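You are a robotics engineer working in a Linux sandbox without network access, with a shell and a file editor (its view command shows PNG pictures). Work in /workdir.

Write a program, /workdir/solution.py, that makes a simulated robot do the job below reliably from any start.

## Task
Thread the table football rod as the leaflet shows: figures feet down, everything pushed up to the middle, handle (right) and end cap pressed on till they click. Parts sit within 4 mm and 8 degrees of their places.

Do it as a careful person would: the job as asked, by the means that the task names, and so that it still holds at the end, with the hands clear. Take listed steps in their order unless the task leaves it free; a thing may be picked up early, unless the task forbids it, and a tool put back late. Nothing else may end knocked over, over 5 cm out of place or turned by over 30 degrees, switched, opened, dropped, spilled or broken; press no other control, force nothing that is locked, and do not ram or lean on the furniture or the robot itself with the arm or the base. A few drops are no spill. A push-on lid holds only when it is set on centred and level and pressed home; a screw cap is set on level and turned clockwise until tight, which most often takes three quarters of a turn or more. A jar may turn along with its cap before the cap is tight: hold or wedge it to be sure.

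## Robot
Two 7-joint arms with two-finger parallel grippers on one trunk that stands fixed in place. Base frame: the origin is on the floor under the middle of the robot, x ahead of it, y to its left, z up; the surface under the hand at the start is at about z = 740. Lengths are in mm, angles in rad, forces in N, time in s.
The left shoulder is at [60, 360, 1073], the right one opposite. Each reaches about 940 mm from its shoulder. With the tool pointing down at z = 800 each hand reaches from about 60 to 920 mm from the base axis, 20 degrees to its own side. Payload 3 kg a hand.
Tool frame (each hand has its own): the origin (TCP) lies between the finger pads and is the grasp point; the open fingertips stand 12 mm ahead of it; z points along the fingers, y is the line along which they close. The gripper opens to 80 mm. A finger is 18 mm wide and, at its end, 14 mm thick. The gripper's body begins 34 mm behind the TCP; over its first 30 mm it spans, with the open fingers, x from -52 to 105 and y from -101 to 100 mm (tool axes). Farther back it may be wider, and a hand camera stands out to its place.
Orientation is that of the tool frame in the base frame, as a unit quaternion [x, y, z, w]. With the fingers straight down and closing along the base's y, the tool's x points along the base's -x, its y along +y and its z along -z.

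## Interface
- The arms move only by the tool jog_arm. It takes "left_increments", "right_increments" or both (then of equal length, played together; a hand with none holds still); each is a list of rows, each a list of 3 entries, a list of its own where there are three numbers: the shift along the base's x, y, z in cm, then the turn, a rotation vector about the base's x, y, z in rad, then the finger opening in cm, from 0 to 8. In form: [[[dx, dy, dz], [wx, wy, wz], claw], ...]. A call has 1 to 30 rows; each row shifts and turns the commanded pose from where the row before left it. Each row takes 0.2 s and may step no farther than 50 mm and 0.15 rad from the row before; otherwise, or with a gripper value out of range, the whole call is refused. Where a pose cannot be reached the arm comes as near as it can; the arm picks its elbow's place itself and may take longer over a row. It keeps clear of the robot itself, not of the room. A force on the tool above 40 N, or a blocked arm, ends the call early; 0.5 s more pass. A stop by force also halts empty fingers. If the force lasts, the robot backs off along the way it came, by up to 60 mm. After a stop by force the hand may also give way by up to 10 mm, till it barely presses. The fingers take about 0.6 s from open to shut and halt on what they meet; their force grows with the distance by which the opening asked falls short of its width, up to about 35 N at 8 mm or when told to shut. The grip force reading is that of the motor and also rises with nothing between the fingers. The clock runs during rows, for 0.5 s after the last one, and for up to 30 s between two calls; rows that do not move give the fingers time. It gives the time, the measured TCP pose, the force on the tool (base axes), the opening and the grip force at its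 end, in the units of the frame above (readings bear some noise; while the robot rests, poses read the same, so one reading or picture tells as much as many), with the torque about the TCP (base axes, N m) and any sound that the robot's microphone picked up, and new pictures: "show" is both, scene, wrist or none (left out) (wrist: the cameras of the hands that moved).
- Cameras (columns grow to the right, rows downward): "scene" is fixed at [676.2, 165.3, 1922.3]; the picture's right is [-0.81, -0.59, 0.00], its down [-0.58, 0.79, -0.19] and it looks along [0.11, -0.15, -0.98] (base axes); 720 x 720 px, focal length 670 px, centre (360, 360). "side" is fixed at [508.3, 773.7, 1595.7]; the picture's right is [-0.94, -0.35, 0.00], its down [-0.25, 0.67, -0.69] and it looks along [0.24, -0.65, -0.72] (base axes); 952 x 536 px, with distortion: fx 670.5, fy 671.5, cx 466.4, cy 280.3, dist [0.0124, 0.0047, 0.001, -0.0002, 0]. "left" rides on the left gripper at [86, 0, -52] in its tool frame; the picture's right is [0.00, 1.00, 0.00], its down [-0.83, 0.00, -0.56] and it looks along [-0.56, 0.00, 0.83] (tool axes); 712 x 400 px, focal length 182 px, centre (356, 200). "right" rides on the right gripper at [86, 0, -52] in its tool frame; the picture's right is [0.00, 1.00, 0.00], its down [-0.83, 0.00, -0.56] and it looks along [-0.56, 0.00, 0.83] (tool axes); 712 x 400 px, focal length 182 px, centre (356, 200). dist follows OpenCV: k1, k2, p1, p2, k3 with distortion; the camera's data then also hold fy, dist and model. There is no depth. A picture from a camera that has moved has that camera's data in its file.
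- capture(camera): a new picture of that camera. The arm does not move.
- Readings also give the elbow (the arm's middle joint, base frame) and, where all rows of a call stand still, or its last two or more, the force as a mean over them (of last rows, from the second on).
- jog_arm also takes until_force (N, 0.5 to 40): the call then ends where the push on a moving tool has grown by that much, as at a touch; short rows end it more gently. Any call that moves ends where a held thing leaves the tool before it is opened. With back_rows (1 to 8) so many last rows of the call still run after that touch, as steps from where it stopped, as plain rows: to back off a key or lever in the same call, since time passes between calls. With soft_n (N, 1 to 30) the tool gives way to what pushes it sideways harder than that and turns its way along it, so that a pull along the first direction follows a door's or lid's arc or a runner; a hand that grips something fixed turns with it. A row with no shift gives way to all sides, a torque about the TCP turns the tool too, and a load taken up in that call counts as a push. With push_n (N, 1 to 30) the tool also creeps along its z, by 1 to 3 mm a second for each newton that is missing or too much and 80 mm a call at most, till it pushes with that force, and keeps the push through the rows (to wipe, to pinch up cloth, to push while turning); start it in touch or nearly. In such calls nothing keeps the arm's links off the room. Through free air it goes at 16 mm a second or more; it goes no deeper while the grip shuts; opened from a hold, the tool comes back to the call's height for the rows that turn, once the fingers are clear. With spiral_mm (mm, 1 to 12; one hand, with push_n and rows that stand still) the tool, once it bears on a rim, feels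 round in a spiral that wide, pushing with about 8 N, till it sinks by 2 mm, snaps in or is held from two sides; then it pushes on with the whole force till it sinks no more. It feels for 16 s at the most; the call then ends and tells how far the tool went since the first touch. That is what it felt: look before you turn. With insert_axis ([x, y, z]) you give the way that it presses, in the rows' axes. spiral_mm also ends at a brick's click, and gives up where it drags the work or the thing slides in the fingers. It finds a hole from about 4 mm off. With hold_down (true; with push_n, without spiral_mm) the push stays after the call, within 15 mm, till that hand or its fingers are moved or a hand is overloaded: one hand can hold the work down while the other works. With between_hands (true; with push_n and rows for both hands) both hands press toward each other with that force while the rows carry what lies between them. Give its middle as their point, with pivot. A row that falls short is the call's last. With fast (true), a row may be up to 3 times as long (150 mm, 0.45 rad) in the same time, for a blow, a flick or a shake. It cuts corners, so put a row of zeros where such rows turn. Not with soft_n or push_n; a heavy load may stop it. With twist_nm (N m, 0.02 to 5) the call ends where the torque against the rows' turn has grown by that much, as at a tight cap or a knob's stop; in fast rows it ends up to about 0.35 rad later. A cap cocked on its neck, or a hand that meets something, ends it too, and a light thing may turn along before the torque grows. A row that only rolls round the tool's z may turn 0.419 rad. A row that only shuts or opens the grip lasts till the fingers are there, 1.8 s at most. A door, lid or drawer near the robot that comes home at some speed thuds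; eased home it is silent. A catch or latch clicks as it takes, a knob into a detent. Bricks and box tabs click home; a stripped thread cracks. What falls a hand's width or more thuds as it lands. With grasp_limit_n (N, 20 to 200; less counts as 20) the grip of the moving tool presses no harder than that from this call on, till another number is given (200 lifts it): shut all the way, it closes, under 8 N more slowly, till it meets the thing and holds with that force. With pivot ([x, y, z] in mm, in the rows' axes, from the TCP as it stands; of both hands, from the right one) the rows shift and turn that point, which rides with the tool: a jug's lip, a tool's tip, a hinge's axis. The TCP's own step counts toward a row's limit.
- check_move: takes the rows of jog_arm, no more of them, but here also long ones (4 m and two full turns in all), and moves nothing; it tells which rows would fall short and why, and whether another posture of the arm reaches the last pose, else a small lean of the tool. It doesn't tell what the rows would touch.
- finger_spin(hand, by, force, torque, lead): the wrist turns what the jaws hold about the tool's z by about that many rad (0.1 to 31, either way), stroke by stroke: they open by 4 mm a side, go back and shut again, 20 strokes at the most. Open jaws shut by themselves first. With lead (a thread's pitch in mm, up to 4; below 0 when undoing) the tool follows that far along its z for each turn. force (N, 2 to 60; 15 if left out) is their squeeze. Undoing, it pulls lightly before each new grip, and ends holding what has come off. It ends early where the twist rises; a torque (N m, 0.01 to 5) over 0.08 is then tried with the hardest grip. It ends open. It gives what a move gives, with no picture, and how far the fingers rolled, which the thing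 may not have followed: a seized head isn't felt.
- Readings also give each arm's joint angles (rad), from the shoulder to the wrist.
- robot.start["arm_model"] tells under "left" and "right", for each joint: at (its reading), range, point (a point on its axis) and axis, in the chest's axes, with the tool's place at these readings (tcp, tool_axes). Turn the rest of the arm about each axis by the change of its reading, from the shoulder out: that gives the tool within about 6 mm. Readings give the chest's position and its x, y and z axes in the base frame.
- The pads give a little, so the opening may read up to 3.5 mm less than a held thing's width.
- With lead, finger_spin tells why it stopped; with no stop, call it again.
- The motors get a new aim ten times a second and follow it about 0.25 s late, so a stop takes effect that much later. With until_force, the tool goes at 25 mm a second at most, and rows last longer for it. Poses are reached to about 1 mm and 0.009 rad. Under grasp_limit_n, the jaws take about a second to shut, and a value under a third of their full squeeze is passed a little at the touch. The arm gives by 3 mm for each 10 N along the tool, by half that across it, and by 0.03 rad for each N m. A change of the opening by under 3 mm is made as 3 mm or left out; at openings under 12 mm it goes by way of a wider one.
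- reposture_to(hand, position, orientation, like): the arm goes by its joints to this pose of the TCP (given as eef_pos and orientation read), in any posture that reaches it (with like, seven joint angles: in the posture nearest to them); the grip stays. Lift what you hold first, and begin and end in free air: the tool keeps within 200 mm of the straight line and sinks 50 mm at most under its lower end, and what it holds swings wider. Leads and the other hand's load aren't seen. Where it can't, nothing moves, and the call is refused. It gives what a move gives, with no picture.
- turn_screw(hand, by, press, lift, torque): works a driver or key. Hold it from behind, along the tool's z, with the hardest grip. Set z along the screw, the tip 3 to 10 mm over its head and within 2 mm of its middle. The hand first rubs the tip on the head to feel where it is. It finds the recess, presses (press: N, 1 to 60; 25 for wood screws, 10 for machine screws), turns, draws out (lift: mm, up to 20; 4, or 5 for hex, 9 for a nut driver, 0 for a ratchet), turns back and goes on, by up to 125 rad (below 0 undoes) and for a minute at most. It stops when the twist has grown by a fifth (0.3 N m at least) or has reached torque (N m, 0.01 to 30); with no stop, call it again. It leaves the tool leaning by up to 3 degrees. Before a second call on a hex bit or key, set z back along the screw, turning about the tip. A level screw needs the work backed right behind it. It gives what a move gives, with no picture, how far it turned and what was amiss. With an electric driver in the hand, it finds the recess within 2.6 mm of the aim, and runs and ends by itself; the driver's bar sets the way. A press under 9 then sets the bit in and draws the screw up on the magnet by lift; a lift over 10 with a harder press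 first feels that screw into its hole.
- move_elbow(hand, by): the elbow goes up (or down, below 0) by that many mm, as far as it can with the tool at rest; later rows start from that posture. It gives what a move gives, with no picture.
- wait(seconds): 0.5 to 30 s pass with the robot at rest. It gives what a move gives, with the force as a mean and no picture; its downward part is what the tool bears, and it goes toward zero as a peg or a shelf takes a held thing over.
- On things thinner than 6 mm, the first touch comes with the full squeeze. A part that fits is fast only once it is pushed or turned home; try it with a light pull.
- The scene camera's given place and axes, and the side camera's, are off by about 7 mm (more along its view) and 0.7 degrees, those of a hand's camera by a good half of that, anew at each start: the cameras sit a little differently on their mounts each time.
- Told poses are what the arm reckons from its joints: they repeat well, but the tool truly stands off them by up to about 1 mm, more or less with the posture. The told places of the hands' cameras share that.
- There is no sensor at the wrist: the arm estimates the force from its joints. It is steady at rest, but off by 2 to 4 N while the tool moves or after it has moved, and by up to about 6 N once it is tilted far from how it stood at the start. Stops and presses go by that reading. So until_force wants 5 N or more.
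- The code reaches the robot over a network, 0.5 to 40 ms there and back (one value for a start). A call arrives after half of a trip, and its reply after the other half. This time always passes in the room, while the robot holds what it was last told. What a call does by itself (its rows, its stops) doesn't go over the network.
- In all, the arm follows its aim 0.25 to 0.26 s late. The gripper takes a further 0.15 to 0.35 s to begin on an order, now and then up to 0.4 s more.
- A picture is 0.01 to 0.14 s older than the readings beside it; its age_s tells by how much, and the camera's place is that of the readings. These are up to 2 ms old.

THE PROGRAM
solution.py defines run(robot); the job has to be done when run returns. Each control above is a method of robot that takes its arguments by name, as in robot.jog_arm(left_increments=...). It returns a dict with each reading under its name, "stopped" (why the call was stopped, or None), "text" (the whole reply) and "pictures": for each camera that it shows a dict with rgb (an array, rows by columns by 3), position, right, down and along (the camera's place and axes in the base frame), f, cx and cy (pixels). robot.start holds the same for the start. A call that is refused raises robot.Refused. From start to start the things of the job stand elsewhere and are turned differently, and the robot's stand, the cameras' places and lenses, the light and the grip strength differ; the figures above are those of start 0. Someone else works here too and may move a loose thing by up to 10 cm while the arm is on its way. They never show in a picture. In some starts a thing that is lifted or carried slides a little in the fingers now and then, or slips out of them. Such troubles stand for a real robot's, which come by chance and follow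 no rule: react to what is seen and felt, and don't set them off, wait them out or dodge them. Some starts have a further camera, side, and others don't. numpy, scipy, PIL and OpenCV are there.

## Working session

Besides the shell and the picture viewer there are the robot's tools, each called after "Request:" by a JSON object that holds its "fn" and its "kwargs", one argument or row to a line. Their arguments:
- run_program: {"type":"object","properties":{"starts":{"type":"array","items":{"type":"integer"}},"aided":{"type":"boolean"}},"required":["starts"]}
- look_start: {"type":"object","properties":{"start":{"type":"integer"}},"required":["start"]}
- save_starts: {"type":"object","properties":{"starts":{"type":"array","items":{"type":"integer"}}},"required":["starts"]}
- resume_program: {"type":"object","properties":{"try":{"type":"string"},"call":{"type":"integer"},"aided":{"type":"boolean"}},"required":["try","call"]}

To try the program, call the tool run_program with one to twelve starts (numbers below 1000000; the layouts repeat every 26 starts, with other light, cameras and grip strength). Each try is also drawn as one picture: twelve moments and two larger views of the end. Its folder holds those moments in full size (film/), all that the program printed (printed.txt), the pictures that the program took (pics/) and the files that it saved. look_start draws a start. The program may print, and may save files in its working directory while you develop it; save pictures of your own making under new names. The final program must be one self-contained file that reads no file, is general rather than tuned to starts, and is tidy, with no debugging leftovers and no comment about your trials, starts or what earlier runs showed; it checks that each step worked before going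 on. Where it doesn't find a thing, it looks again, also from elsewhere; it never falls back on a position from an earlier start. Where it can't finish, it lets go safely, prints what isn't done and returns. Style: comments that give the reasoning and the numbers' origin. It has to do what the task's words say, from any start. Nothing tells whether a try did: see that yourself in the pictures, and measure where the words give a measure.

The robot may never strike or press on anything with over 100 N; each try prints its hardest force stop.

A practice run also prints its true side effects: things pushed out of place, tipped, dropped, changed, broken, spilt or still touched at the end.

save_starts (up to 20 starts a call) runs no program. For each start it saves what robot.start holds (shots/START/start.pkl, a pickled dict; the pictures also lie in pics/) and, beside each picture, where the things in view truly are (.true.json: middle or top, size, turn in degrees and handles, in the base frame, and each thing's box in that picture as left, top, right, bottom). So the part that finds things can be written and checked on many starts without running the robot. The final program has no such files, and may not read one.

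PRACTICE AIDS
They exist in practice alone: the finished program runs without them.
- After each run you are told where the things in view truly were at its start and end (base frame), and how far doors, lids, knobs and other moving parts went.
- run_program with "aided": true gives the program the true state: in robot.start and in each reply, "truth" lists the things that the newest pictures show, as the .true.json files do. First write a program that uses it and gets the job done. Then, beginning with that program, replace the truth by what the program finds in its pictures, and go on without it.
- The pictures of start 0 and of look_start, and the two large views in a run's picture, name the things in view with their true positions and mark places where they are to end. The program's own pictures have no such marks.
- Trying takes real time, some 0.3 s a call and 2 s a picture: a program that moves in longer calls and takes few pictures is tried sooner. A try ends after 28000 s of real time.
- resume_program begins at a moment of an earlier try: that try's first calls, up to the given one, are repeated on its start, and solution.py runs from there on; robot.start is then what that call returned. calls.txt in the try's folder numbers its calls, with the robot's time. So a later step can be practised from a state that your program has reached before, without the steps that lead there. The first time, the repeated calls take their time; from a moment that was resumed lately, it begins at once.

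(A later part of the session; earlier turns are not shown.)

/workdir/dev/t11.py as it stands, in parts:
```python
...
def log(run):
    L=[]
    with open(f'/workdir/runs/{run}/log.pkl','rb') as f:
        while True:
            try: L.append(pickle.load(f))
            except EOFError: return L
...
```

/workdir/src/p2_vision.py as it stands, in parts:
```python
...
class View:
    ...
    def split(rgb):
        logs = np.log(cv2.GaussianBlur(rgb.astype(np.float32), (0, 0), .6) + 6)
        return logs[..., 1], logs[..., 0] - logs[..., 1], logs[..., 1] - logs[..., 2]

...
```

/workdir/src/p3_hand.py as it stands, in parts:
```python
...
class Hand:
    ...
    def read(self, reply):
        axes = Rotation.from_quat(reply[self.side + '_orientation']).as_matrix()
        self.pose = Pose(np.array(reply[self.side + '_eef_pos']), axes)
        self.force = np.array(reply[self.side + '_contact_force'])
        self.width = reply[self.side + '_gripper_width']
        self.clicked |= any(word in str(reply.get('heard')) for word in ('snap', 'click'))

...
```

```bash
cd /workdir; sed -n 288,552p src/p5_job.py
```

```text
            for pose in start, end:
                if hand.touch(pose.at_height(hand.aim.at[2]), 15):      # sliding takes about 4 N
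                    break
            hand.move(hand.aim.shifted(6 * hand.aim.axes[:, 0]).back(35))
        raise Trouble('the board is not back in its place')

    # ------------------------------------------------------------ looking for a part

    def look_down_on(self, kind, point, nearer=0, aside=0):
        """A close picture of a part at the point, from this much nearer the robot and aside, or None."""
        hand, points = self.hand, self.room.obstacles()
        # The picture ends 14 degrees behind the camera's plumb line, and must hold the whole part.
        nearer += .375 * np.ptp(np.vstack(kind.shape), axis=0).max()
        # The fingers have to pass over a figure that has landed on its feet.
        lowest = 185 if kind is FIGURE else 130
        for farther, height in (0, 130), (0, 165), (40, 165), (0, 200), (60, 200), (120, 200):
            height = max(height, lowest)
            camera = level(point) + [-nearer - farther, aside, TABLE + height]
            tool = Pose(camera - WIDE @ hand.mount, WIDE)
            # The rod must not stand between the camera and the point.
            past_rod = camera + (point - camera) * (height - ROD_HEIGHT) / height
            hidden = abs(self.off_rod(past_rod)) < 18 and self.rod.local(past_rod)[0] < ROD_HALF + 10
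            if not hidden and clearance(tool, hand_boxes(80), points) > 10 and self.in_reach(tool):
                self.travel(tool, 80)
                view = hand.look()
                self.hide_known(view)
                self.room.see_leaflets(view)
                return view
        return None

    def search_table(self, part, view):
        """Look closely at what may be the part in the view. True if it was."""
        kind, room, ways = part.kind, self.room, resting_poses(part.kind)
        self.hide_known(view)
        room.see_leaflets(view)
        for score, (seen, *_) in sightings(view, kind, room, ways)[:3]:
            above = score > .3 and self.look_down_on(kind, seen.place(middle_of(kind)))
            near = [poses for _, poses in (sightings(above, kind, room, ways) if above else [])
                    if np.linalg.norm(level(poses[0].at - seen.at)) < 60]
            if not near:
                continue
            middle, guesses = near[0][0].place(middle_of(kind)), near[0]
            if kind.name in DEPTH:
                # Its ends look much alike, but a part that has hardly moved has not turned round.
                guesses = [guess for guess in guesses if guess.axes[:, 0] @ part.pose.axes[:, 0] > .7
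                           and np.linalg.norm(level(guess.at - part.pose.at)) < .6 * kind.length] or guesses
            sideways = [self.look_down_on(kind, middle, 35, aside) for aside in (80, -80)]
            views = [above, *filter(None, sideways)]
            pose = fit_loose(views, kind, guesses)
            if np.mean([looks_right(view, kind, pose) for view in views]) >= .5:
                self.set_found(part, pose)
                part.views = [above]
                return True
        return False

    def set_found(self, part, pose):
        """Note where a part lies: loose, or just as it should in its cradle."""
        cradle = self.board.times(part.cradle)
        lined_up = pose.axes[:, 0] @ cradle.axes[:, 0]
        if part.kind.name not in DEPTH:
            lined_up = abs(lined_up)
        if part.kind is FIGURE:
            lined_up = min(lined_up, pose.axes[2, 2])
        if np.linalg.norm(pose.at - cradle.at) < 6 and lined_up > .98:
            part.state, part.pose = 'cradle', Pose(level(pose.at) + cradle.at[2] * UP, cradle.axes)
        else:
            part.state, part.pose = 'loose', pose

    def on_rod(self, kind, distance, seating=SAME):
        """The pose of a part on the rod with its inner face this far from the middle."""
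        return self.rod.times(Pose((distance + kind.length / 2) * X, seating))

    def distance(self, part):
        return self.rod.local(part.pose.at)[0] - part.kind.length / 2

    def see_on_rod(self, part, near):
        """Look for the part along the rod from above this distance. True if it is there."""
        kind = part.kind
        spot = self.over_rod(min(near + kind.length / 2, ROD_HALF + 10), HOVER)
        if np.linalg.norm(self.hand.pose.at - spot.at) > 55:
            self.travel(spot, 50)
        view = self.hand.look()

        def pose(change):
            return self.on_rod(kind, change[0], turn(X, change[1]))

        def score(change):
            total, area = view.cover(kind.shape, pose(change), kind.colour)
            return view.outline(kind.shape, pose(change)) + .3 * total / area

        distances = np.arange(max(part.seat - 2, near - 90), min(near + 60, ROD_HALF - 3), 2)
        start = max(grid(distances, (-24, -12, 0, 12, 24) if kind is FIGURE else (0,)), key=score)
        change, top = climb(score, (1, 4 if kind is FIGURE else 0), start)
        if top < .45:
            return False
        self.set_on_rod(part, *change)
        return True

    def set_on_rod(self, part, distance, swing=0):
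        """Note the part's place on the rod, and that of those which it has pushed along."""
        part.state, part.pose = 'rod', self.on_rod(part.kind, distance, turn(X, swing))
        for earlier in self.parts[:self.parts.index(part)][::-1]:
            distance = max(min(self.distance(earlier), distance - earlier.kind.length), earlier.seat)
            earlier.pose = self.on_rod(earlier.kind, distance)

    def search(self, part):
        """Find a part that is not where it should be: on the rod, the board or the table."""
        near = np.clip(self.distance(part), part.seat, ROD_HALF - part.kind.length / 2)
        if part.on_tip and self.see_on_rod(part, near):
            return
        if self.search_table(part, self.draw_board_out()):
            return
        for along, aside, height in [(470, 130, 230), (200, 120, 260), (500, 50, 260),
                                     (0, 150, 260), (-300, 150, 300)]:
            x, y = self.rod.place([along, self.outward * aside, 0])[:2]
            if self.in_reach(Pose(np.array([x, y, TABLE + height]), WIDE)):
                if self.search_table(part, self.overview(x, y, height)):
                    return
        if not any(self.see_on_rod(part, near) for near in np.arange(ROD_HALF - 60, part.seat, -120)):
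            raise Stuck(f'the {part.kind.name} is not to be found')

    # ------------------------------------------------------------ taking and putting down

    def usual_grip(self, part):
        """From above, camera outward, the fingertips 2.5 mm over the cradles' 4 mm rails."""
        kind = part.kind
        point = part.pose.place(kind.hold * X)
        height = point[2] + 4 if kind is FIGURE else BOARD_TOP + 6.5 + TIPS
        return Grip(Pose(point, downward(part.pose.axes[:, 0])).at_height(height), part.pose,
                    kind.width, kind.width + 16, 0)

    @staticmethod
    def first_distance(kind):
        """From here on a part stays on the rod by itself, and a finger finds the rod under it."""
        return ROD_HALF - DEPTH[kind.name] + 3 if kind.name in DEPTH else ROD_HALF - kind.length / 2 - 20

    def first_stage(self, kind, in_hand, seating):
        """The tool's poses before the rod's tip, and with the part just far enough on to stay."""
        return [self.on_rod(kind, distance, seating).times(in_hand.inverse())
                for distance in (ROD_HALF + GAP, self.first_distance(kind))]

    def in_reach(self, pose):
        """Whether the arm gets to the pose from a neutral one. Near poses share their answer."""
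        key = (*np.round(pose.at / 8), *np.round(pose.axes.ravel() * 15))
        if key not in self.reach:
            neutral = Pose(self.rod.place([300, self.outward * 170, 100]), WIDE)
            self.reach[key] = abs(heading(pose.axes)) < 130 and self.hand.reaches(neutral, pose)
        return self.reach[key]

    def can_approach(self, tool):
        return self.in_reach(tool) and self.in_reach(tool.back(HOVER))

    def threading_grip(self, part, pose):
        """The easiest grip on the part in this pose that can also thread it: (grip, seating) or None."""
        kind, options = part.kind, []
        points, own = self.room.obstacles(without=part), pose.place(part.cloud)
        for grip in grips(part, pose):
            in_hand = grip.tool.inverse().times(grip.part)
            if abs(in_hand.axes[1, 0]) < .1 or kind is FIGURE:      # no pad covers the bore
                for cost, axes in seatings(kind, in_hand, self.outward):
                    swing = degrees_between(self.rod.axes @ axes, grip.part.axes)
                    options.append((grip.cost + cost + swing / 15, grip, axes))
        known = {}
        for _, grip, seating in sorted(options, key=lambda option: option[0]):
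            if id(grip) not in known:
                known[id(grip)] = fitted(grip, points, own)
            grip = known[id(grip)]
            if grip:
                stage = self.first_stage(kind, grip.tool.inverse().times(grip.part), seating)
                if (all(clearance(tool, hand_boxes(grip.opening), points) > 0 for tool in stage)
                        and all(map(self.in_reach, stage)) and self.can_approach(grip.tool)):
                    return grip, seating
        return None

    def plan(self, part):
        """How to take a loose part: (grip, seating, None), or (grip, None, a better place for it)."""
        direct = self.threading_grip(part, part.pose)
        if direct:
            return (*direct, None)
        points, own = self.room.obstacles(without=part), part.pose.place(part.cloud)
        options = (fitted(grip, points, own) for grip in sorted(grips(part, part.pose), key=lambda g: g.cost))
        options = list(islice((grip for grip in options if grip and self.can_approach(grip.tool)), 5))
        moving = options and self.way_to_move(part, part.pose, options)
        if not moving:
            raise Stuck(f'the {part.kind.name} lies where the hand cannot take it')
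        return moving[0], None, moving[1]

    def way_to_move(self, part, pose, options):
        """One of the grips, and a place that it gets the part to and from where that can be threaded."""
        points = self.room.obstacles(without=part)
        for place in islice(self.better_places(part, pose), 60):
            for grip in options:
                tool, boxes = place.times(grip.part.inverse()).times(grip.tool), hand_boxes(grip.opening)
                if (all(clearance(tool.back(way), boxes, points) > 0 for way in (0, 25, HOVER))
                        and self.in_reach(tool)):
                    if self.threading_grip(part, place):
                        return grip, place
                    break
        return None

    def better_places(self, part, pose):
        """Level poses for a part that lies much like this: its cradle, then free spots on the table."""
        kind, cradle, bore = part.kind, self.board.times(part.cradle), pose.axes[:, 0]
        ups = pose.axes.T if kind is FIGURE else [bore, unit(UP - bore[2] * bore + 1e-9)]
        up = max([*ups, *np.negative(ups)], key=lambda axis: axis[2])
        axes = turn_onto(up, UP) @ pose.axes
        facing = upright(min(axes.T[[0, 2]], key=lambda axis: abs(axis[2])))
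        # A figure's socket is too tight to be hit, and it would topple off the rim.
        if abs(axes[2, 0]) < .5 and kind is not FIGURE:
            for degrees in 0, 180:
                yield Pose(cradle.at, turn(UP, degrees) @ cradle.axes @ upright(axes[:, 0]).T @ axes)
        points = self.room.obstacles(without=part)
        height = TABLE - (np.vstack(kind.shape) @ axes[2]).min()
        spots = self.rod.place(grid(np.arange(-40, 561, 30), self.outward * np.arange(70, 220, 30), [0]))
        # Near ones first, but well away from the rod, which hinders the hand.
        for spot in sorted(spots, key=lambda s: np.linalg.norm(level(s - pose.at)) - 1.5 * self.off_rod(s)):
            for degrees in range(0, 360, 45):
                place = Pose(spot, turn(UP, degrees) @ facing.T @ axes).at_height(height)
                own = place.place(np.vstack(kind.shape))
                near = points[np.linalg.norm(points - place.at, axis=1) < 120]
                if self.room.on_table(own, 35).all() and (cdist(own, near) > 25).all():
                    yield place

    def take(self, part, grip):
        """Look at the part from just behind the grip, correct that, and close on the part."""
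        hand, kind = self.hand, part.kind
        part.tried.append(grip.tool)
        self.travel(grip.tool.back(HOVER), grip.opening)
        view = hand.look()
        if part.state == 'cradle':
            pose = fit_resting([view], kind, part.pose, (2, 2, 0))
        else:
            turns = kind is FIGURE or abs(part.pose.axes[2, 0]) < .98
            pose = fit_resting([view, *part.views], kind, part.pose, (2, 2, 4 * turns))
        if np.linalg.norm(pose.at - part.pose.at) > 8 or not looks_right(view, kind, pose):
            if not part.views:
                raise Trouble(f'the {kind.name} is not where it was')
            pose = part.pose    # it has just been seen from three sides, and the fingers will tell
        change = pose.times(part.pose.inverse())
        tool = change.times(grip.tool).at_height(grip.tool.at[2])
        grip = grip._replace(tool=tool, part=change.times(grip.part))
        part.pose = pose
        hand.move(grip.tool.back(30), step=20)
        # Round a flat washer the fingertips feel for the support, to get all of its rim.
        if hand.touch(grip.tool.shifted(-5 * UP * lies_flat(kind, pose)), 8):
            if hand.pose.at[2] > grip.tool.at[2] + 4:
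                raise Trouble(f'the fingers met something over the {kind.name}')
            hand.move(hand.pose.shifted(.5 * UP))
        self.close(part, grip)

    def close(self, part, grip):
        """Shut the fingers, and check by their opening that they have the part."""
        hand, kind = self.hand, part.kind
        self.grip, part.on_tip = grip, False
        # The full squeeze would flatten the rubber bumper's bore.
        hand.grip(0, grasp_limit_n=20 if kind is BUMPER else 200)
        # The pads give by up to 3.5 mm. A lying figure may stay askew in them till it is lifted.
        if not -5 < hand.width - grip.width < (4.5 if kind is FIGURE else 2.5):
            raise Trouble(f'the fingers missed the {kind.name}')
        # The pads have brought the part to their middle and into line with them.
        self.held, part.on_tip = part, part.state == 'rod'
        planned = grip.tool.inverse().times(grip.part)
        self.in_hand = planned.shifted(-grip.tool.local(hand.pose.at) * [1, 0, 1])
        hand.relax()
        if part.state != 'rod':
```

```bash
cd /workdir; cat src/p3_hand.py src/p4_grips.py; cat src/dev.py src/dev_calls.py
```

```text
# ---------------------------------------------------------------- moving

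TIPS = 12.4     # fingertips ahead of the TCP
PAD = 9         # half a finger's width


def hand_boxes(opening, spare=5):
    """The hand as boxes (low corner, high corner) in the tool's frame.

    All but the fingers are made larger by spare, since they must never touch anything.
    """
    gap = opening / 2
    boxes = [((-26, -100, -120), (26, 100, -34)),       # body
             ((-52, -22, -95), (105, 22, -34)),         # camera and its counterpart
             ((-55, -55, -255), (55, 55, -130))]        # wrist
    boxes = [(np.subtract(low, spare), np.add(high, spare)) for low, high in boxes]
    for side in -1, 1:
        for thick, front, rear in (14, TIPS, -8), (26, -8, -34):
            ys = sorted([side * gap, side * (gap + thick)])
            boxes.append(((-PAD, ys[0], rear), (PAD, ys[1], front)))
    return boxes


class Hand:
    """One arm with its gripper and camera."""

    def __init__(self, robot, side):
        self.robot, self.side = robot, side
        self.casts = [camera_cast(robot.start['pictures'][side])]
        self.mount = None
        self.clicked = False
        self.first_posture = robot.start[side + '_joint angles']
        self.read(robot.start)
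        self.aim, self.opening = self.pose, self.width      # what the arm was last told

    def read(self, reply):
        axes = Rotation.from_quat(reply[self.side + '_orientation']).as_matrix()
        self.pose = Pose(np.array(reply[self.side + '_eef_pos']), axes)
        self.force = np.array(reply[self.side + '_contact_force'])
        self.width = reply[self.side + '_gripper_width']
        self.clicked |= any(word in str(reply.get('heard')) for word in ('snap', 'click'))

    def rows(self, poses):
        claw = float(np.clip(self.opening / 10, 0, 8))
        return {self.side + '_increments': [
            [list((end.at - start.at) / 10), list(turn_between(start.axes, end.axes)), claw]
            for start, end in zip(poses, poses[1:])]}

    def move(self, *way, step=40, turning=8, wait=0, corner=1, rest=0, **options):
        """Go through the poses in straight lines. True if until_force ended the move.

        A row goes step mm and turning degrees at most. Wait, corner and rest count the still rows
        at the start, at each pose on the way (the lagging arm would cut it) and at the end.
        """
        poses = [self.aim] * (1 + wait)
        for index, goal in enumerate(way, 1):
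            poses += poses[-1].steps_to(goal, step, turning)
            poses += [goal] * (rest if index == len(way) else corner)
        for first in range(0, len(poses) - 1, 30):
            batch = poses[first:first + 31]
            try:
                reply = self.robot.jog_arm(**self.rows(batch), **options)
            except self.robot.Refused as refusal:
                raise Trouble(f'a move was refused: {refusal}') from refusal
            self.read(reply)
            stopped, short = reply['stopped'], re.search(r'out of reach.*?row (\d+)', reply['text'])
            if stopped and 'as much as was asked' in stopped:
                # The arm's aim is then on the line, as far on as the tool got.
                shift = batch[-1].at - batch[0].at
                share = (self.pose.at - batch[0].at) @ shift / max(shift @ shift, 1e-6)
                self.aim = batch[0].towards(batch[-1], share)
                return True
            self.aim = self.pose if stopped or short else batch[-1]
            if stopped:
                raise (Jolt if 'passed its limit' in stopped else Trouble)(stopped)
            if short:
                # A row that falls short ends the call. After a near miss the move goes on.
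                missed, *others = poses[first + int(short[1]):]
                if not self.pose.near(missed, 12, 6):
                    raise Short('the arm does not reach there')
                return self.move(*others, step=step, turning=turning, corner=0, **options)
        return False

    def touch(self, goal, force, step=4):
        """Go towards the pose until something stays in the way. True if something did.

        The force estimate jumps now and then, so a stop counts when a second try gets no farther.
        """
        last = None
        for _ in range(12):
            with suppress(Jolt):
                if not self.move(goal, step=step, until_force=force):
                    return False
            if last is not None and np.linalg.norm(self.pose.at - last) < 1:
                break
            last = self.pose.at
        return True

    def grip(self, opening, **options):
        self.opening = opening
        try:
            self.move(self.aim, rest=2, **options)
        except Jolt:    # which halts the fingers too
            self.move(self.aim, rest=2, **options)

    def settle(self):
        """At rest in free air: count further moves from where the tool really is."""
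        self.aim = self.pose

    def relax(self):
        """In contact: aim at where the tool really is, so that it stops pushing."""
        self.move(self.pose, step=5)

    def reaches(self, *way, slack=0):
        """Whether the arm can follow the poses, with its fingers or wrist at most slack mm off."""
        try:
            text = self.robot.check_move(**self.rows([self.aim, *way]))['text']
        except self.robot.Refused:
            return False
        short = re.search(r'\(row (\d+):.*?short by ([\d.]+) mm and ([\d.]+) rad', text)
        if not short or float(short[2]) + 150 * float(short[3]) >= slack:
            return 'short' not in text
        # The reply measures only the first row that falls short, so ask again without that pose.
        others = [pose for row, pose in enumerate(way, 1) if row != int(short[1])]
        return not others or self.reaches(*others, slack=slack)

    def reposture(self, pose):
        """Go to the pose by the joints, into a posture like the one that the arm began in."""
        try:
            self.read(self.robot.reposture_to(
                hand=self.side, position=list(pose.at), like=self.first_posture,
                orientation=list(Rotation.from_matrix(pose.axes).as_quat())))
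        except self.robot.Refused as refusal:
            raise Trouble('the arm cannot change its posture') from refusal
        self.settle()

    def look(self):
        """A picture from the hand at rest. The first must be taken with the fingers open and empty."""
        picture = self.robot.capture(camera=self.side)['pictures'][self.side]
        if self.mount is None:
            self.mount = camera_mount(picture, self.pose, self.width)
        self.casts.append(camera_cast(picture))
        return View(picture, self.pose.place(self.mount), np.median(self.casts, axis=0))


# ---------------------------------------------------------------- what is where

def cloud(shape):
    """Points about 6 mm apart that fill the shape."""
    points = []
    for solid in shape:
        inner = grid(*[np.linspace(low, high, 2 * int((high - low) / 12) + 3)
                       for low, high in zip(solid.min(0), solid.max(0))])
        faces = ConvexHull(solid).equations
        points += [solid, inner[(inner @ faces[:, :3].T + faces[:, 3] < .3).all(1)]]
    return np.vstack(points)


def clearance(tool, boxes, points):
    """The least distance from boxes that ride on the tool to the points or to the table."""
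    lows, highs = np.array(boxes, float).transpose(1, 0, 2)
    up = tool.axes[2]
    least = tool.at[2] + np.minimum(lows * up, highs * up).sum(1).min() - TABLE
    local = tool.local(points)
    local = local[((local > lows.min(0) - 30) & (local < highs.max(0) + 30)).all(1)][:, None]
    if len(local):
        gaps = np.maximum(np.maximum(lows - local, local - highs), 0)
        least = min(least, np.sqrt((gaps ** 2).sum(2).min()))
    return least


class Part:
    """Its state is 'cradle', 'loose' (lying elsewhere), 'lost', 'held', 'rod' or 'home'."""

    def __init__(self, kind, cradle, seat):
        self.kind = kind
        self.cradle = cradle        # its pose on the board
        self.seat = seat            # distance of its inner face from the rod's middle when home
        self.state, self.pose = 'cradle', None
        self.views = []             # the picture from above that it was last found in
        self.tried = []             # the tool's poses in all grips on it so far
        self.on_tip = False         # whether, if lost, it may be on the rod
        self.cloud = cloud(kind.shape)


class Room:
    """All that the hands have to keep clear of."""

    def __init__(self):
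        self.stand = self.rod = self.dish = None
        self.halves = []
        self.rod_shape = [lathe((-ROD_HALF, ROD_RADIUS), (ROD_HALF, ROD_RADIUS)),
                          lathe((-COLLAR, 11), (COLLAR, 11))]
        self.clouds = [cloud(shape) for shape in (self.rod_shape, STAND, DISH)]
        # For places along the rod, how far behind it the table is bare: the stand's foot at least.
        self.along = np.arange(-600, 600, 10)
        self.bare = np.full(len(self.along), 55)

    def see_leaflets(self, view):
        """Where a picture shows the table behind the rod, the leaflets stand farther back."""
        behind = np.arange(55, 160, 5)[:, None]
        spots = self.stand.place(self.along[:, None] * X - behind[..., None] * Y)
        table = view.sample(view.maps['board'], view.project(spots)) < -.9
        self.bare = np.maximum(self.bare, (table * behind).max(0) - 5)      # less the camera's error

    def parts(self, without=None):
        """The parts whose place is known, outside the hands."""
        return [part for half in self.halves for part in half.parts
                if part.pose and part.state not in ('held', 'lost') and part is not without]

    def obstacles(self, without=None):
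        points = [np.zeros((0, 3))]
        points += [pose.place(own)
                   for pose, own in zip((self.rod, self.stand, self.dish), self.clouds) if pose]
        points += [half.board.place(half.board_cloud) for half in self.halves if half.board]
        points += [part.pose.place(part.cloud) for part in self.parts(without)]
        if self.rod:
            # The leaflets lean back at 52 degrees. One that stands askew overhangs its foot sideways.
            foot = self.along[:, None] * X - minimum_filter1d(self.bare, 11)[:, None] * Y
            points += [self.stand.place(foot + [0, -.62 * up, .79 * up]) for up in range(0, 280, 10)]
        return np.vstack(points)

    def solids(self, without=None):
        """The known things that could be taken for a part in a picture."""
        ball = self.dish and self.dish.shifted(BALL_HEIGHT * UP)
        things = [(self.rod, self.rod_shape), (self.stand, STAND), (ball, BALL.shape)]
        things += [(part.pose, part.kind.shape) for part in self.parts(without)]
        return [pose.place(solid) for pose, shape in things if pose for solid in shape]

    def on_table(self, points, margin=0):
        """Whether points lie over the table, up to where the arms' reach ends behind the rod."""
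        along, near = np.moveaxis(self.rod.local(points), -1, 0)[:2]
        return (abs(along) < TABLE_HALF - margin) & (near < TABLE_EDGE - margin) & (near > -120)

    def support(self, point):
        """The height of the table or board under the point."""
        boards = [half.board for half in self.halves if half.board]
        return BOARD_TOP if any((abs(b.local(point)[:2]) < BOARD_HALF).all() for b in boards) else TABLE


# ---------------------------------------------------------------- ways to take a part

WIDE = downward(-X)     # the camera on the robot's side of the hand sees the table's whole width
HOVER = 62              # from this far behind its grip a part is seen well ahead of the fingers
GAP = 10                # between a carried part and the rod's tip
FLIP = np.diag([1., -1, -1])
PAD_MIDDLE = 4.5        # ahead of the TCP

# The tool's pose, the part's pose once the pads have lined it up, the width between the pads,
# the opening to come with, and a cost: the degrees by which it all strays from an easy grip.
Grip = namedtuple('Grip', 'tool part width opening cost')


def heading(axes):
    """Degrees by which the wrist is turned from WIDE. It turns about 130 either way."""
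    return np.degrees(np.arctan2(axes[0, 1], axes[1, 1]))


def holds(kind, pose):
    """Where pads can close on a resting part: (point, normal of the two faces, width, cost)."""
    bore = pose.axes[:, 0]
    across = [unit(np.cross(UP, bore))] if abs(bore[2]) < .98 else [
        unit(np.cross(turn(UP, degrees) @ X, bore)) for degrees in range(0, 180, 15)]
    if kind is FIGURE:
        # By hub or chest from front and back, or by its sides far enough from the bore to pass the rod.
        front = pose.axes[:, 1]
        places = [(0 * UP, front, 26, 0), (-22 * UP, front, 20, 15),
                  (-25 * UP, bore, 22, 0), (-46 * UP, bore, 17, 25)]
    elif abs(bore[2]) > .7:         # standing on an end: near the top
        top = np.sign(bore[2]) * (kind.hold if kind is BEARING else max(kind.length / 2 - 9, 0))
        places = [(top * X, normal, kind.width, 0) for normal in across]
    elif kind.length > 50:
        places = [(along * X, *across, kind.width, abs(along - kind.hold) / 4)
                  for along in (-35, -15, 0, 15, 35)]
    else:                           # across, or else by its ends, or else from rim to rim
        alongs = {kind.hold, -kind.hold} if kind is BEARING else [kind.hold]
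        places = [(along * X, *across, kind.width, 0) for along in alongs] + [(0 * X, bore, kind.length, 10)]
        for degrees in 22, 45, 68, -22, -45, -68:
            span = abs(turn(UP, degrees)[0, :2]) @ [kind.width, kind.length]
            places.append((0 * X, turn(UP, degrees) @ across[0], span, 35))
    return [(pose.place(point), side * normal, width, cost + 40 * abs(normal[2]))
            for point, normal, width, cost in places for side in (1, -1) if abs(normal[2]) < .72]


def lies_flat(kind, pose):
    """A washer on its face, which leaves the pads only its 5 mm rim."""
    return kind is WASHER and abs(pose.axes[2, 0]) > .7


def grips(part, pose):
    """All grips on the part resting in this pose, with level pads and the part in their middle."""
    kind = part.kind
    pitch_cost = 2 if lies_flat(kind, pose) else .5
    for point, normal, width, cost in holds(kind, pose):
        # A part that is longer than the pads are wide may be taken askew, and they turn it.
        long = kind.length > 2 * PAD + 20 and abs(pose.axes[2, 0]) < .7 and width == kind.width
        for skew in (0, -20, 20, -40, 40) if long or kind is FIGURE else (0,):
            closing, angle = turn(UP, skew) @ unit(level(normal)), np.radians(abs(skew))
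            lined_up = pose.swung(point, turn_onto(normal, closing))
            opening = width / np.cos(angle) + 2 * PAD * np.tan(angle) + 14 * abs(normal[2])
            for pitch, play in grid((0, 12, 18, 24, -12, -22, -32, -40), (16, 9)):
                tool = Pose(point, downward(np.cross(UP, closing), pitch)).back(PAD_MIDDLE)
                wrist = abs(heading(tool.axes))
                # A grip that has been tried on this spot has failed, so others come first.
                tries = sum(tool.near(other, 12, 9) for other in part.tried)
                if wrist < 130:
                    strain = pitch_cost * abs(pitch) + 1.5 * abs(skew) + 16 - play + wrist / 30
                    yield Grip(tool, lined_up, width, opening + play, cost + strain + 30 * tries)


def fitted(grip, points, own):
    """The grip with the fingers as deep as there is room, or None.

    Own are the part's points, which only the rest of the hand has to keep clear of.
    """
    boxes, down = hand_boxes(grip.opening, 1.5), -grip.tool.axes[2]
    # From the pads' middle to the lowest place of their front edge.
    lowest = np.array([np.clip(down[0] * 25, -PAD, PAD), 0, TIPS - PAD_MIDDLE])
    for share, margin in (0, 1.5), (.3, 1.5), (.5, 1.5), (.7, 1), (.87, 0):
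        tool = grip.tool.shifted(grip.tool.axes @ lowest * -share)
        if clearance(tool, boxes, points) > margin and clearance(tool, boxes[:3], own) > 0:
            gaps = [clearance(tool.back(way), boxes, points) for way in (12, 25, 35, 45, HOVER)]
            return grip._replace(tool=tool) if min(gaps) > 1.5 and gaps[-1] > 6 else None
    return None


def seatings(kind, in_hand, outward):
    """How a held part may be turned on the rod, as (cost, its axes in the rod's frame).

    The hand must come from above or from beyond the tip, never from the rod's side of the part.
    """
    for flip in [SAME] if kind.name in DEPTH else [SAME, turn(UP, 180)]:
        tool = flip @ in_hand.axes.T
        back = -tool[:, 2]
        pitch = np.degrees(np.arcsin(np.clip(back[0], -1, 1)))
        # A hand that lies along the rod has its camera on top instead of its wrist.
        top = tool[:, 0] if pitch > 80 else back
        if pitch > -25:
            for lean in 0, 20, 35, 50:
                axes = turn(X, np.degrees(np.arctan2(top[1], top[2])) - outward * lean) @ flip
                camera_inward = (axes @ in_hand.axes.T)[0, 0] < -.1 and pitch < 80
                if kind is not FIGURE or axes[2, 2] > -.75:     # feet up, it would not swing down
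                    yield abs(pitch) / 2 + lean / 3 + 25 * camera_inward, axes


# ======== development logging
import pickle, sys, traceback
np.set_printoptions(precision=1, suppress=True, linewidth=200)
_T = {'t': 0, 'n': 0, 'truth': None}
def _f(x):
    if isinstance(x, Part): return x.kind.name
    if isinstance(x, Pose): return f'{x.at} x{np.round(x.axes[:,0]*100).astype(int)} z{np.round(x.axes[:,2]*100).astype(int)}'
    if isinstance(x, (float, np.floating)): return f'{x:.2f}'
    return str(x)
def _out(*a):
    with open('notes.txt', 'a') as f: print(f"[{_T['n']} {_T['t']:.0f}]", *map(_f, a), file=f)
def _tinit(s, *a): _out('  TROUBLE', type(s).__name__, sys._getframe(1).f_code.co_name, str(a[0])[:90])
Trouble.__init__ = _tinit
def _trace(name):
    f = getattr(Half, name)
    def g(s, *a, **k):
        _out(s.hand.side[0], name, *[x for x in a if isinstance(x, (Part, Pose))], *[x.state for x in a if isinstance(x, Part)])
        return f(s, *a, **k)
    setattr(Half, name, g)
for _n in ('search', 'bring', 'finish', 'break_off', 'set_plumb', 'put_down', 'set_found', 'leave_on_tip', 'drag_board', 'put_board_back'): _trace(_n)
_look = Hand.look
def _look2(s):
    v = _look(s)
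    tag = sys._getframe(1).f_code.co_name
    if tag in ('overview',): tag = sys._getframe(2).f_code.co_name
    _T['k'] = _T.get('k', -1) + 1
    with open('log.pkl', 'ab') as f:
        pickle.dump(dict(tag=tag, pic=_T['pic'], p=s.pose.at, R=s.pose.axes, w=s.width, hand=s.side, part=_T.get('part') and _T['part'].kind.name, solids=[x.astype(np.float32) for x in _T['half'].room.solids()] if _T.get('half') else None, boards=[h.board and tuple(h.board) for h in _T['half'].room.halves] if _T.get('half') else None, truth=_T['truth'], pos=v.position, cast=np.median(s.casts, axis=0), n=_T['n']), f)
    _out('  pic', _T['k'], tag)
    if tag == 'look_down_on' and _T['truth'] and _T.get('part'):
        nm = _T['part'].kind.name
        _out('  TRUTH', [(x['centre'], x['yaw'], x['tilt']) for x in _T['truth'] if nm in x['name'] and np.linalg.norm(np.array(x['centre'][:2]) - v.position[:2]) < 140])
    return v
Hand.look = _look2
class _Spy:
    def __init__(s, r): s.r = r; s.start = r.start; s.Refused = r.Refused
    def __getattr__(s, name):
        def call(**k):
            o = _T['hook'](s.r, k) if name == 'jog_arm' and _T.get('hook') else getattr(s.r, name)(**k)
            _T['n'] += 1; _T['t'] = o.get('time', _T['t'])
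            if name == 'capture': _T['pic'] = o['pictures'][k['camera']]; _T['truth'] = o.get('truth')
            st = o.get('stopped')
            if st and 'as much as was asked' not in st or 'heard' in o: _out('  !!', sys._getframe(2).f_code.co_name, sys._getframe(3).f_code.co_name, st and st[:70], o.get('heard'))
            if name == 'jog_arm' and 'out of reach' in o['text']: _out('  SHORT', sys._getframe(2).f_code.co_name, re.search(r'out of reach.*', o['text'])[0][-70:])
            return o
        return call
def _wrap(name):
    f = getattr(Half, name)
    def g(s, *a, **k):
        try: r = f(s, *a, **k)
        except Trouble as e:
            _out('  TROUBLE in', name, repr(e)[:120]); raise
        _out(s.hand.side[0], name, 'rod', s.rod and s.rod.at, s.rod and np.degrees(np.arctan2(s.rod.axes[0,0], abs(s.rod.axes[1,0]))), 'board', s.board and s.board.at[:2], s.board and np.degrees(np.arctan2(s.board.axes[0,0], abs(s.board.axes[1,0]))))
        return r
    setattr(Half, name, g)
for _n in ('survey_room', 'survey_board', 'feel_rod'): _wrap(_n)
_fit0 = Half.fit
def _fit1(s, part):
    _T['part'] = part; _T['half'] = s
    _fit0(s, part)
Half.fit = _fit1
_run = run
def run(robot):
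    _run(_Spy(robot))
_mv = Hand.move
def _mv2(s, *way, **k):
    if _T.get('part') and _T['part'].kind.name in ('bumper', 'bearing'):
        try: return _mv(s, *way, **k)
        finally: _out('    mv', sys._getframe(1).f_code.co_name, sys._getframe(2).f_code.co_name, s.pose.at, 'F', s.force, 'w', s.width)
    return _mv(s, *way, **k)
Hand.move = _mv2
```

```bash
cd /workdir; grep -v "    mv" runs/055_start430/notes.txt | awk -F'[][ ]' '$2>=40 && $2<=275' | cut -c1-190 | head -120
```

```text
[43 58] r feel_rod rod [820.4  80.1 855.2] -0.04 board [643.5 -70.3] 3.12
[43 58] r bring figure cradle
[47 62]   pic 4 take
[55 77]   pic 5 load_moved
[57 80] r finish figure rod
[62 88]   pic 6 see_on_rod
[62 88] r bring tube cradle
[67 91]   pic 7 take
[73 99]   !! carry thread stopped in row 4 (right hand): the held thing left the tool; the comma None
[73 99]   TROUBLE Trouble move stopped in row 4 (right hand): the held thing left the tool; the commanded pose is now the
[73 99] r break_off tube held
[77 103] r search tube lost
[80 107]   pic 8 survey_board
[80 107] r survey_board rod [820.4  80.1 855.2] -0.04 board [644.1 -68.6] 2.89
[84 110]   pic 9 look_down_on
[84 110]   TRUTH [([603.0, 35.0, 759.0], -87.0, 0)]
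[88 112]   pic 10 look_down_on
[88 112]   TRUTH [([603.0, 35.0, 759.0], -87.0, 0)]
[92 114]   pic 11 look_down_on
[92 114]   TRUTH [([603.0, 35.0, 759.0], -87.0, 0)]
[92 114] r set_found tube [602.5  34.  757.5] x[ -7 100   0] z[  0   0 100] lost
[92 114] r bring tube cradle
[97 119]   pic 12 take
[103 127]   !! carry thread stopped in row 5 (right hand): the held thing left the tool; the comma None
[103 127]   TROUBLE Trouble move stopped in row 5 (right hand): the held thing left the tool; the commanded pose is now the
[103 127] r break_off tube held
[107 132] r search tube lost
[110 136]   pic 13 survey_board
[110 136] r survey_board rod [820.4  80.1 855.2] -0.04 board [644.1 -69.5] 2.71
[114 138]   pic 14 look_down_on
[114 138]   TRUTH [([603.0, 46.0, 759.0], -87.0, 19)]
[118 140]   pic 15 look_down_on
[118 140]   TRUTH [([603.0, 46.0, 759.0], -87.0, 19)]
[122 143]   pic 16 look_down_on
[122 143]   TRUTH [([603.0, 46.0, 759.0], -87.0, 19)]
[122 143] r set_found tube [602.3  46.1 758. ] x[ -5 100   0] z[  0   0 100] lost
[122 143] r bring tube loose
[129 149]   pic 17 take
[132 153]   TROUBLE Trouble close the fingers missed the tube
[132 153] r break_off tube loose
[135 157] r search tube lost
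[138 161]   pic 18 survey_board
[138 161] r survey_board rod [820.4  80.1 855.2] -0.04 board [644.1 -69.1] 2.71
[142 163]   pic 19 look_down_on
[142 163]   TRUTH [([601.0, 46.0, 759.0], -87.0, 8)]
[145 165]   pic 20 look_down_on
[145 165]   TRUTH [([601.0, 46.0, 759.0], -87.0, 8)]
[148 168]   pic 21 look_down_on
[148 168]   TRUTH [([601.0, 46.0, 759.0], -87.0, 8)]
[148 168] r set_found tube [599.4  46.2 758.5] x[ -5 100   0] z[  0   0 100] lost
[148 168] r bring tube loose
[155 172]   pic 22 take
[158 177]   TROUBLE Trouble close the fingers missed the tube
[158 177] r break_off tube loose
[161 181] r search tube lost
[164 185]   pic 23 survey_board
[164 185] r survey_board rod [820.4  80.1 855.2] -0.04 board [643.7 -69.5] 3.02
[167 187]   pic 24 look_down_on
[167 187]   TRUTH [([600.0, 46.0, 759.0], -87.0, 10)]
[170 189]   pic 25 look_down_on
[170 189]   TRUTH [([600.0, 46.0, 759.0], -87.0, 10)]
[173 192]   pic 26 look_down_on
[173 192]   TRUTH [([600.0, 46.0, 759.0], -87.0, 10)]
[173 192] r set_found tube [599.  46. 758.] x[ -5 100   0] z[  0   0 100] lost
[173 192] r bring tube loose
[180 198]   pic 27 take
[183 202]   TROUBLE Trouble close the fingers missed the tube
[183 202] r break_off tube loose
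[186 206] r search tube lost
[189 210]   pic 28 survey_board
[189 210] r survey_board rod [820.4  80.1 855.2] -0.04 board [642.2 -69.6] 3.46
[192 212]   pic 29 look_down_on
[192 212]   TRUTH [([599.0, 46.0, 759.0], -86.0, 19)]
[195 215]   pic 30 look_down_on
[195 215]   TRUTH [([599.0, 46.0, 759.0], -86.0, 19)]
[198 217]   pic 31 look_down_on
[198 217]   TRUTH [([599.0, 46.0, 759.0], -86.0, 19)]
[198 217] r set_found tube [597.7  45.7 758.5] x[ -7 100   0] z[  0   0 100] lost
[198 217] r bring tube loose
[205 222]   pic 32 take
[208 226]   TROUBLE Trouble close the fingers missed the tube
[208 226] r break_off tube loose
[211 230] r search tube lost
[214 234]   pic 33 survey_board
[214 234] r survey_board rod [820.4  80.1 855.2] -0.04 board [641.4 -68.6] 3.83
[217 236]   pic 34 look_down_on
[217 236]   TRUTH [([597.0, 46.0, 759.0], -86.0, 16)]
[220 238]   pic 35 look_down_on
[220 238]   TRUTH [([597.0, 46.0, 759.0], -86.0, 16)]
[223 241]   pic 36 look_down_on
[223 241]   TRUTH [([597.0, 46.0, 759.0], -86.0, 16)]
[223 241] r set_found tube [595.9  45.4 758. ] x[ -7 100   0] z[  0   0 100] lost
[223 241] r bring tube loose
[230 246]   pic 37 take
[233 251]   TROUBLE Trouble close the fingers missed the tube
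[233 251] r break_off tube loose
[236 254] r search tube lost
[239 258]   pic 38 survey_board
[239 258] r survey_board rod [820.4  80.1 855.2] -0.04 board [640.1 -69.1] 4.21
[242 261]   pic 39 look_down_on
[242 261]   TRUTH [([596.0, 46.0, 759.0], -85.0, 24)]
[246 263]   pic 40 look_down_on
[246 263]   TRUTH [([596.0, 46.0, 759.0], -85.0, 24)]
[250 266]   pic 41 look_down_on
[250 266]   TRUTH [([596.0, 46.0, 759.0], -85.0, 24)]
[250 266] r set_found tube [595.  45. 758.] x[ -9 100   0] z[  0   0 100] lost
[250 266] r bring tube loose
[257 272]   pic 42 take
[267 290] r leave_on_tip tube held
[272 300] r search tube lost
[273 300]   pic 43 see_on_rod
[273 300] r finish tube rod
```

```bash
cd /workdir; sed -n 55,75p runs/055_start430/calls.txt | cut -c1-420; ls runs/055_start430 runs/055_start430/pics | head -40
```

```text
55 77.2 s capture
56 79.3 s jog_arm
57 80.0 s jog_arm
58 84.4 s jog_arm
59 85.1 s jog_arm
60 86.4 s jog_arm
61 87.7 s jog_arm
62 87.7 s capture
63 88.0 s check_move
64 88.1 s check_move
65 88.1 s check_move
66 91.2 s jog_arm
67 91.2 s capture
68 92.2 s jog_arm
69 94.3 s jog_arm
70 95.9 s jog_arm
71 96.6 s jog_arm
72 97.8 s check_move
73 99.0 s jog_arm
74 99.7 s jog_arm
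75 100.4 s jog_arm
runs/055_start430:
calls.txt
film
film.png
log.pkl
notes.txt
pics
printed.txt
solution.py

runs/055_start430/pics:
000_left.json
000_left.png
000_right.json
000_right.png
000_scene.json
000_scene.png
000_side.json
000_side.png
005_right.json
005_right.png
009_right.json
009_right.png
012_right.json
012_right.png
023_right.json
023_right.png
057_right.json
057_right.png
067_right.json
067_right.png
075_right.json
075_right.png
081_right.json
081_right.png
096_right.json
096_right.png
1000_left.json
1000_left.png
1004_left.json
```

```bash
cd /workdir; cat src/p1_shapes.py | sed -n 100,246p; cat dev/t11.py | head -60
```

```text
    def slid(self, x, y, degrees, z=0):
        """Moved and turned over the table."""
        return Pose(self.at + [x, y, z], turn(UP, degrees) @ self.axes)

    def swung(self, point, axes):
        """Turned about a point."""
        return Pose(point + axes @ (self.at - point), axes @ self.axes)

    def towards(self, other, share):
        swing = Rotation.from_rotvec(share * turn_between(self.axes, other.axes)).as_matrix()
        return Pose(self.at + share * (other.at - self.at), swing @ self.axes)

    def near(self, other, distance, degrees):
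        return (np.linalg.norm(self.at - other.at) < distance
                and degrees_between(self.axes, other.axes) < degrees)

    def steps_to(self, other, step, turning):
        """The poses on the way to the other, at most step mm and turning degrees apart."""
        count = int(np.ceil(max(np.linalg.norm(other.at - self.at) / step,
                                degrees_between(self.axes, other.axes) / turning, 1)))
        return [self.towards(other, index / count) for index in range(1, count + 1)]

    def at_height(self, height):
        return Pose(level(self.at) + height * UP, self.axes)

    def back(self, distance):
        """A tool drawn back along its fingers."""
        return self.shifted(-distance * self.axes[:, 2])


def climb(score, scales, start=None, rounds=5):
    """Maximise by pattern search. The steps begin at the given scales and halve with each round."""
    steps = np.diag(np.array(scales, float))[np.nonzero(scales)]
    best = np.zeros(len(scales)) if start is None else np.array(start, float)
    top = score(best)
    for _ in range(rounds):
        for _ in range(15):
            before = best
            for step in [*steps, *-steps, None]:
                trial = 2 * best - before if step is None else best + step
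                value = score(trial)
                if value > top:
                    best, top = trial, value
            if best is before:
                break
        steps = steps / 2
    return best, top


def grid(*ranges):
    return np.stack(np.meshgrid(*ranges), -1).reshape(-1, len(ranges))


# ---------------------------------------------------------------- the things of the job
# Sizes are those of the things themselves, measured in pictures and between the fingers.
# A shape is a list of convex solids, each given by its corners.

def lathe(*profile):
    """A solid of revolution about x, from (x, radius) pairs."""
    angles = np.linspace(0, 2 * np.pi, 20, endpoint=False)
    return np.array([(x, r * np.cos(a), r * np.sin(a)) for x, r in profile for a in angles])


def box(xs, ys, zs):
    return grid(xs, ys, zs).astype(float)


def sphere(radius):
    return lathe(*[(radius * np.cos(a), radius * np.sin(a)) for a in np.linspace(.2, np.pi - .2, 7)])


# A part's frame lies in the middle of its bore, x along the bore and away from the rod's
# middle, z towards a figure's head. "hold" is where along x the pads take it.
Kind = namedtuple('Kind', 'name colour length width hold shape')

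HEAD = 22       # middle of a figure's head above its bore
HEAD_WIDTH = 19
FOOT = 72       # a figure's sole below its bore
FIGURE = Kind('figure', 'red', 24, 26, 0, [
    lathe((-12, 13), (12, 13)),
    lathe((-9.5, 3), (-6, 7.5), (0, 9.5), (6, 7.5), (9.5, 3)) + HEAD * UP,
    box((-11, 11), (-10, 10), (-32, 0)),
    box((-8.5, 8.5), (-6, 6), (-60, -32)),
    box((-9.5, 9.5), (-7, 7), (-FOOT, -60))])
# Held near its inner end, the tube goes on far enough to guide itself before the hand has to.
TUBE = Kind('tube', 'black', 116, 21, -35, [lathe((-58, 10.5), (58, 10.5))])
WASHER = Kind('washer', 'white', 5, 31, 0, [lathe((-2.5, 15.5), (2.5, 15.5))])
SPRING = Kind('spring', 'steel', 40, 21, 0, [lathe((-20, 10.5), (20, 10.5))])
BUMPER = Kind('bumper', 'black', 22, 29, 0, [lathe((-11, 14.5), (11, 14.5))])
# The pads barely fit between the bearing's flanges, so they take the outer flange.
BEARING = Kind('bearing', 'yellow', 30, 35, 12, [
    lathe((-15, 17.5), (-10, 17.5)), lathe((-10, 13), (10, 13)), lathe((10, 17.5), (15, 17.5))])
HANDLE = Kind('handle', 'black', 110, 31, 0, [lathe((-55, 15.5), (45, 16), (55, 11))])
CAP = Kind('cap', 'red', 29, 23.3, 5, [lathe((-14.5, 11.7), (10.5, 11.7), (14.5, 9))])
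BORE = 14.8
DEPTH = {'handle': 65, 'cap': 20}     # how far the rod goes into the two closed parts
# The game's ball lies in a dish, which has to be left alone.
BALL = Kind('ball', 'white', 35, 35, 0, [sphere(17.5)])
BALL_HEIGHT = 22
DISH = [lathe((0, 42), (42, 42)) @ turn(Y, 90)]

TABLE = 740
TABLE_HALF = 615    # the table's ends, from the rod's middle
TABLE_EDGE = 262    # its near edge, from the rod
BOARD_TOP = TABLE + 8
# A board's frame lies in its middle, on its top, x along it and away from the rod's middle.
BOARD_HALF = np.array([173.5, 66])
BOARD = [box((-173.5, 173.5), (-66, 66), (-8, 0))]
# The leaflet's order from the middle outward, with each part's cradle: along the board, and
# across it towards the rod. The handle or the cap follows, from the last cradle.
ORDER = [(FIGURE, -150.5, 39), (TUBE, -105.5, -37), (FIGURE, -90.5, 39), (WASHER, -35.5, 39),
         (SPRING, 9.5, -37), (WASHER, 11.5, 39), (BUMPER, 77.5, -37), (BEARING, 139.5, -37)]
LAST_CRADLE = (109.5, 39)


def cradle_shape(kind):
    """What stands up from the board round a part: a socket, a slot or two rails."""
    if kind is FIGURE:
        return [box((-14, 14), (-12, 12), (0, 12))]
    if kind is WASHER:
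        return [box((-6.5, 6.5), (-14, 14), (0, 9))]
    return [box((-kind.length / 2, kind.length / 2), (y - 2, y + 2), (0, 4)) for y in (-12.5, 12.5)]


def middle_of(kind):
    corners = np.vstack(kind.shape)
    return (corners.min(0) + corners.max(0)) / 2


def resting_poses(kind):
    """The ways in which a part comes to rest on a level support, its usual way first."""
    if kind is FIGURE:      # on its feet, on its back, on its side
        return [Pose(FOOT * UP, SAME), Pose(13 * UP, turn(X, 85)), Pose(12 * UP, turn(Y, 90))]
    ends = () if kind.length > 50 else (-90, 90) if kind is CAP else (-90,)
    return [Pose(kind.width / 2 * UP, SAME)] + [Pose(kind.length / 2 * UP, turn(Y, end)) for end in ends]


# The stand's frame lies on the table under the rod's middle, x along the rod.
ROD_HEIGHT = 114.5
ROD_RADIUS = 7
ROD_HALF = 400
COLLAR = 58     # from the middle to the face that the first figure rests on
HALF_ROD = [lathe((COLLAR, ROD_RADIUS), (ROD_HALF, ROD_RADIUS))]
STAND = [box((-50, 50), (-55, 55), (0, 8)), box((-18, 18), (-14, 14), (8, 97)),
         box((-26, 26), (-28, 28), (97, 131))]

import sys;sys.path.insert(0,'/workdir')
import json,cv2,numpy as np,pickle,glob
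np.set_printoptions(precision=2,suppress=True,linewidth=200)
for f in('p1_shapes','p2_vision','p3_hand','p4_grips','p5_job'): exec(open(f'/workdir/src/{f}.py').read())
def load(run,n,side):
    j=json.load(open(f'/workdir/runs/{run}/pics/{n:03d}_{side}.json')); j['rgb']=cv2.imread(f'/workdir/runs/{run}/pics/{n:03d}_{side}.png')[:,:,::-1].copy()
    return j
def log(run):
    L=[]
    with open(f'/workdir/runs/{run}/log.pkl','rb') as f:
        while True:
            try: L.append(pickle.load(f))
            except EOFError: return L
if __name__=='__main__':
    L=log('047_start412'); d=[d for d in L if d['tag']=='see_on_rod' and d['hand']=='right'][-2]
    off=d['pos']-np.array(d['pic']['position']); print(off)
    p=load('046_start412',324,'right'); v=View(p,np.array(p['position'])+off,d['cast'])
    rod=Pose(np.array([820,80,854.5]),upright(-Y))
    for dist in list(range(270,290,2))+list(range(380,398,2)):
        pose=rod.times(Pose((dist+11)*X,SAME)); t,a=v.cover(BUMPER.shape,pose,'black'); print(dist,round(v.outline(BUMPER.shape,pose),2),round(float(t/a),2),end=' | ')
    print()
    # scores of true sightings on the rod over all logged runs
    import collections; S=collections.defaultdict(list)
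    K={k.name:k for k in (FIGURE,TUBE,WASHER,SPRING,BUMPER,BEARING,HANDLE,CAP)}
    for run in sorted(glob.glob('/workdir/runs/036_*')+glob.glob('/workdir/runs/031_*')+glob.glob('/workdir/runs/047_*')):
        for d in log(run.split('/')[-1]):
            if d['tag']!='see_on_rod' or d['part'] in ('figure',None): continue
            kind=K[d['part']]; o=1 if d['hand']=='left' else -1
            rod=Pose(np.array([820,80,854.5]),upright(o*Y)); v=View(d['pic'],d['pos'],d['cast'])
            c=rod.local(d['p'])[0]-kind.hold
            def sc(x):
                pose=rod.times(Pose(x*X,SAME)); t,a=v.cover(kind.shape,pose,kind.colour); return v.outline(kind.shape,pose),float(t/a)
            S[kind.name].append(max((sc(c+e) for e in range(-4,5)),key=lambda s:s[0]+.3*s[1]))
    for k,s in S.items():
        s=np.array(s); print(k,len(s),'outline',np.percentile(s[:,0],[0,5,50]),'colour',np.percentile(s[:,1],[0,5,50]),'score',np.percentile(s[:,0]+.3*s[:,1],[0,5,50]))
```

```bash
cd /workdir; cat > dev/t15.py <<'E'
exec(open('/workdir/dev/t11.py').read().split("if __name__")[0])
L=log('055_start430')
ims=[]
for k in (14,17,22,42):
    d=L[k]; print(k,d['tag'],d['p'],d['R'].round(2).tolist(),d['w'])
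    im=d['pic']['rgb'][60:400,156:556]; ims.append(cv2.resize(im,None,fx=1.6,fy=1.6,interpolation=cv2.INTER_CUBIC))
cv2.imwrite('/workdir/v/t15.png',np.vstack([np.hstack(ims[:2]),np.hstack(ims[2:])])[:,:,::-1])
E
python3 dev/t15.py
```

```text
14 look_down_on [644.9  50.6 856.4] [[-1.0, 0.0, 0.0], [-0.0, 1.0, -0.0], [-0.0, -0.0, -1.0]] 79.7
17 take [600.4  79.9 824.1] [[0.06, -1.0, 0.0], [-1.0, -0.06, 0.0], [-0.0, -0.0, -1.0]] 37.2
22 take [598.4  61.  824.4] [[-0.05, 1.0, 0.0], [1.0, 0.05, 0.0], [-0.0, 0.0, -1.0]] 37.2
42 take [590.5  92.7 825.1] [[0.08, -1.0, 0.02], [-0.98, -0.08, -0.2], [0.21, -0.0, -0.98]] 37.5
```

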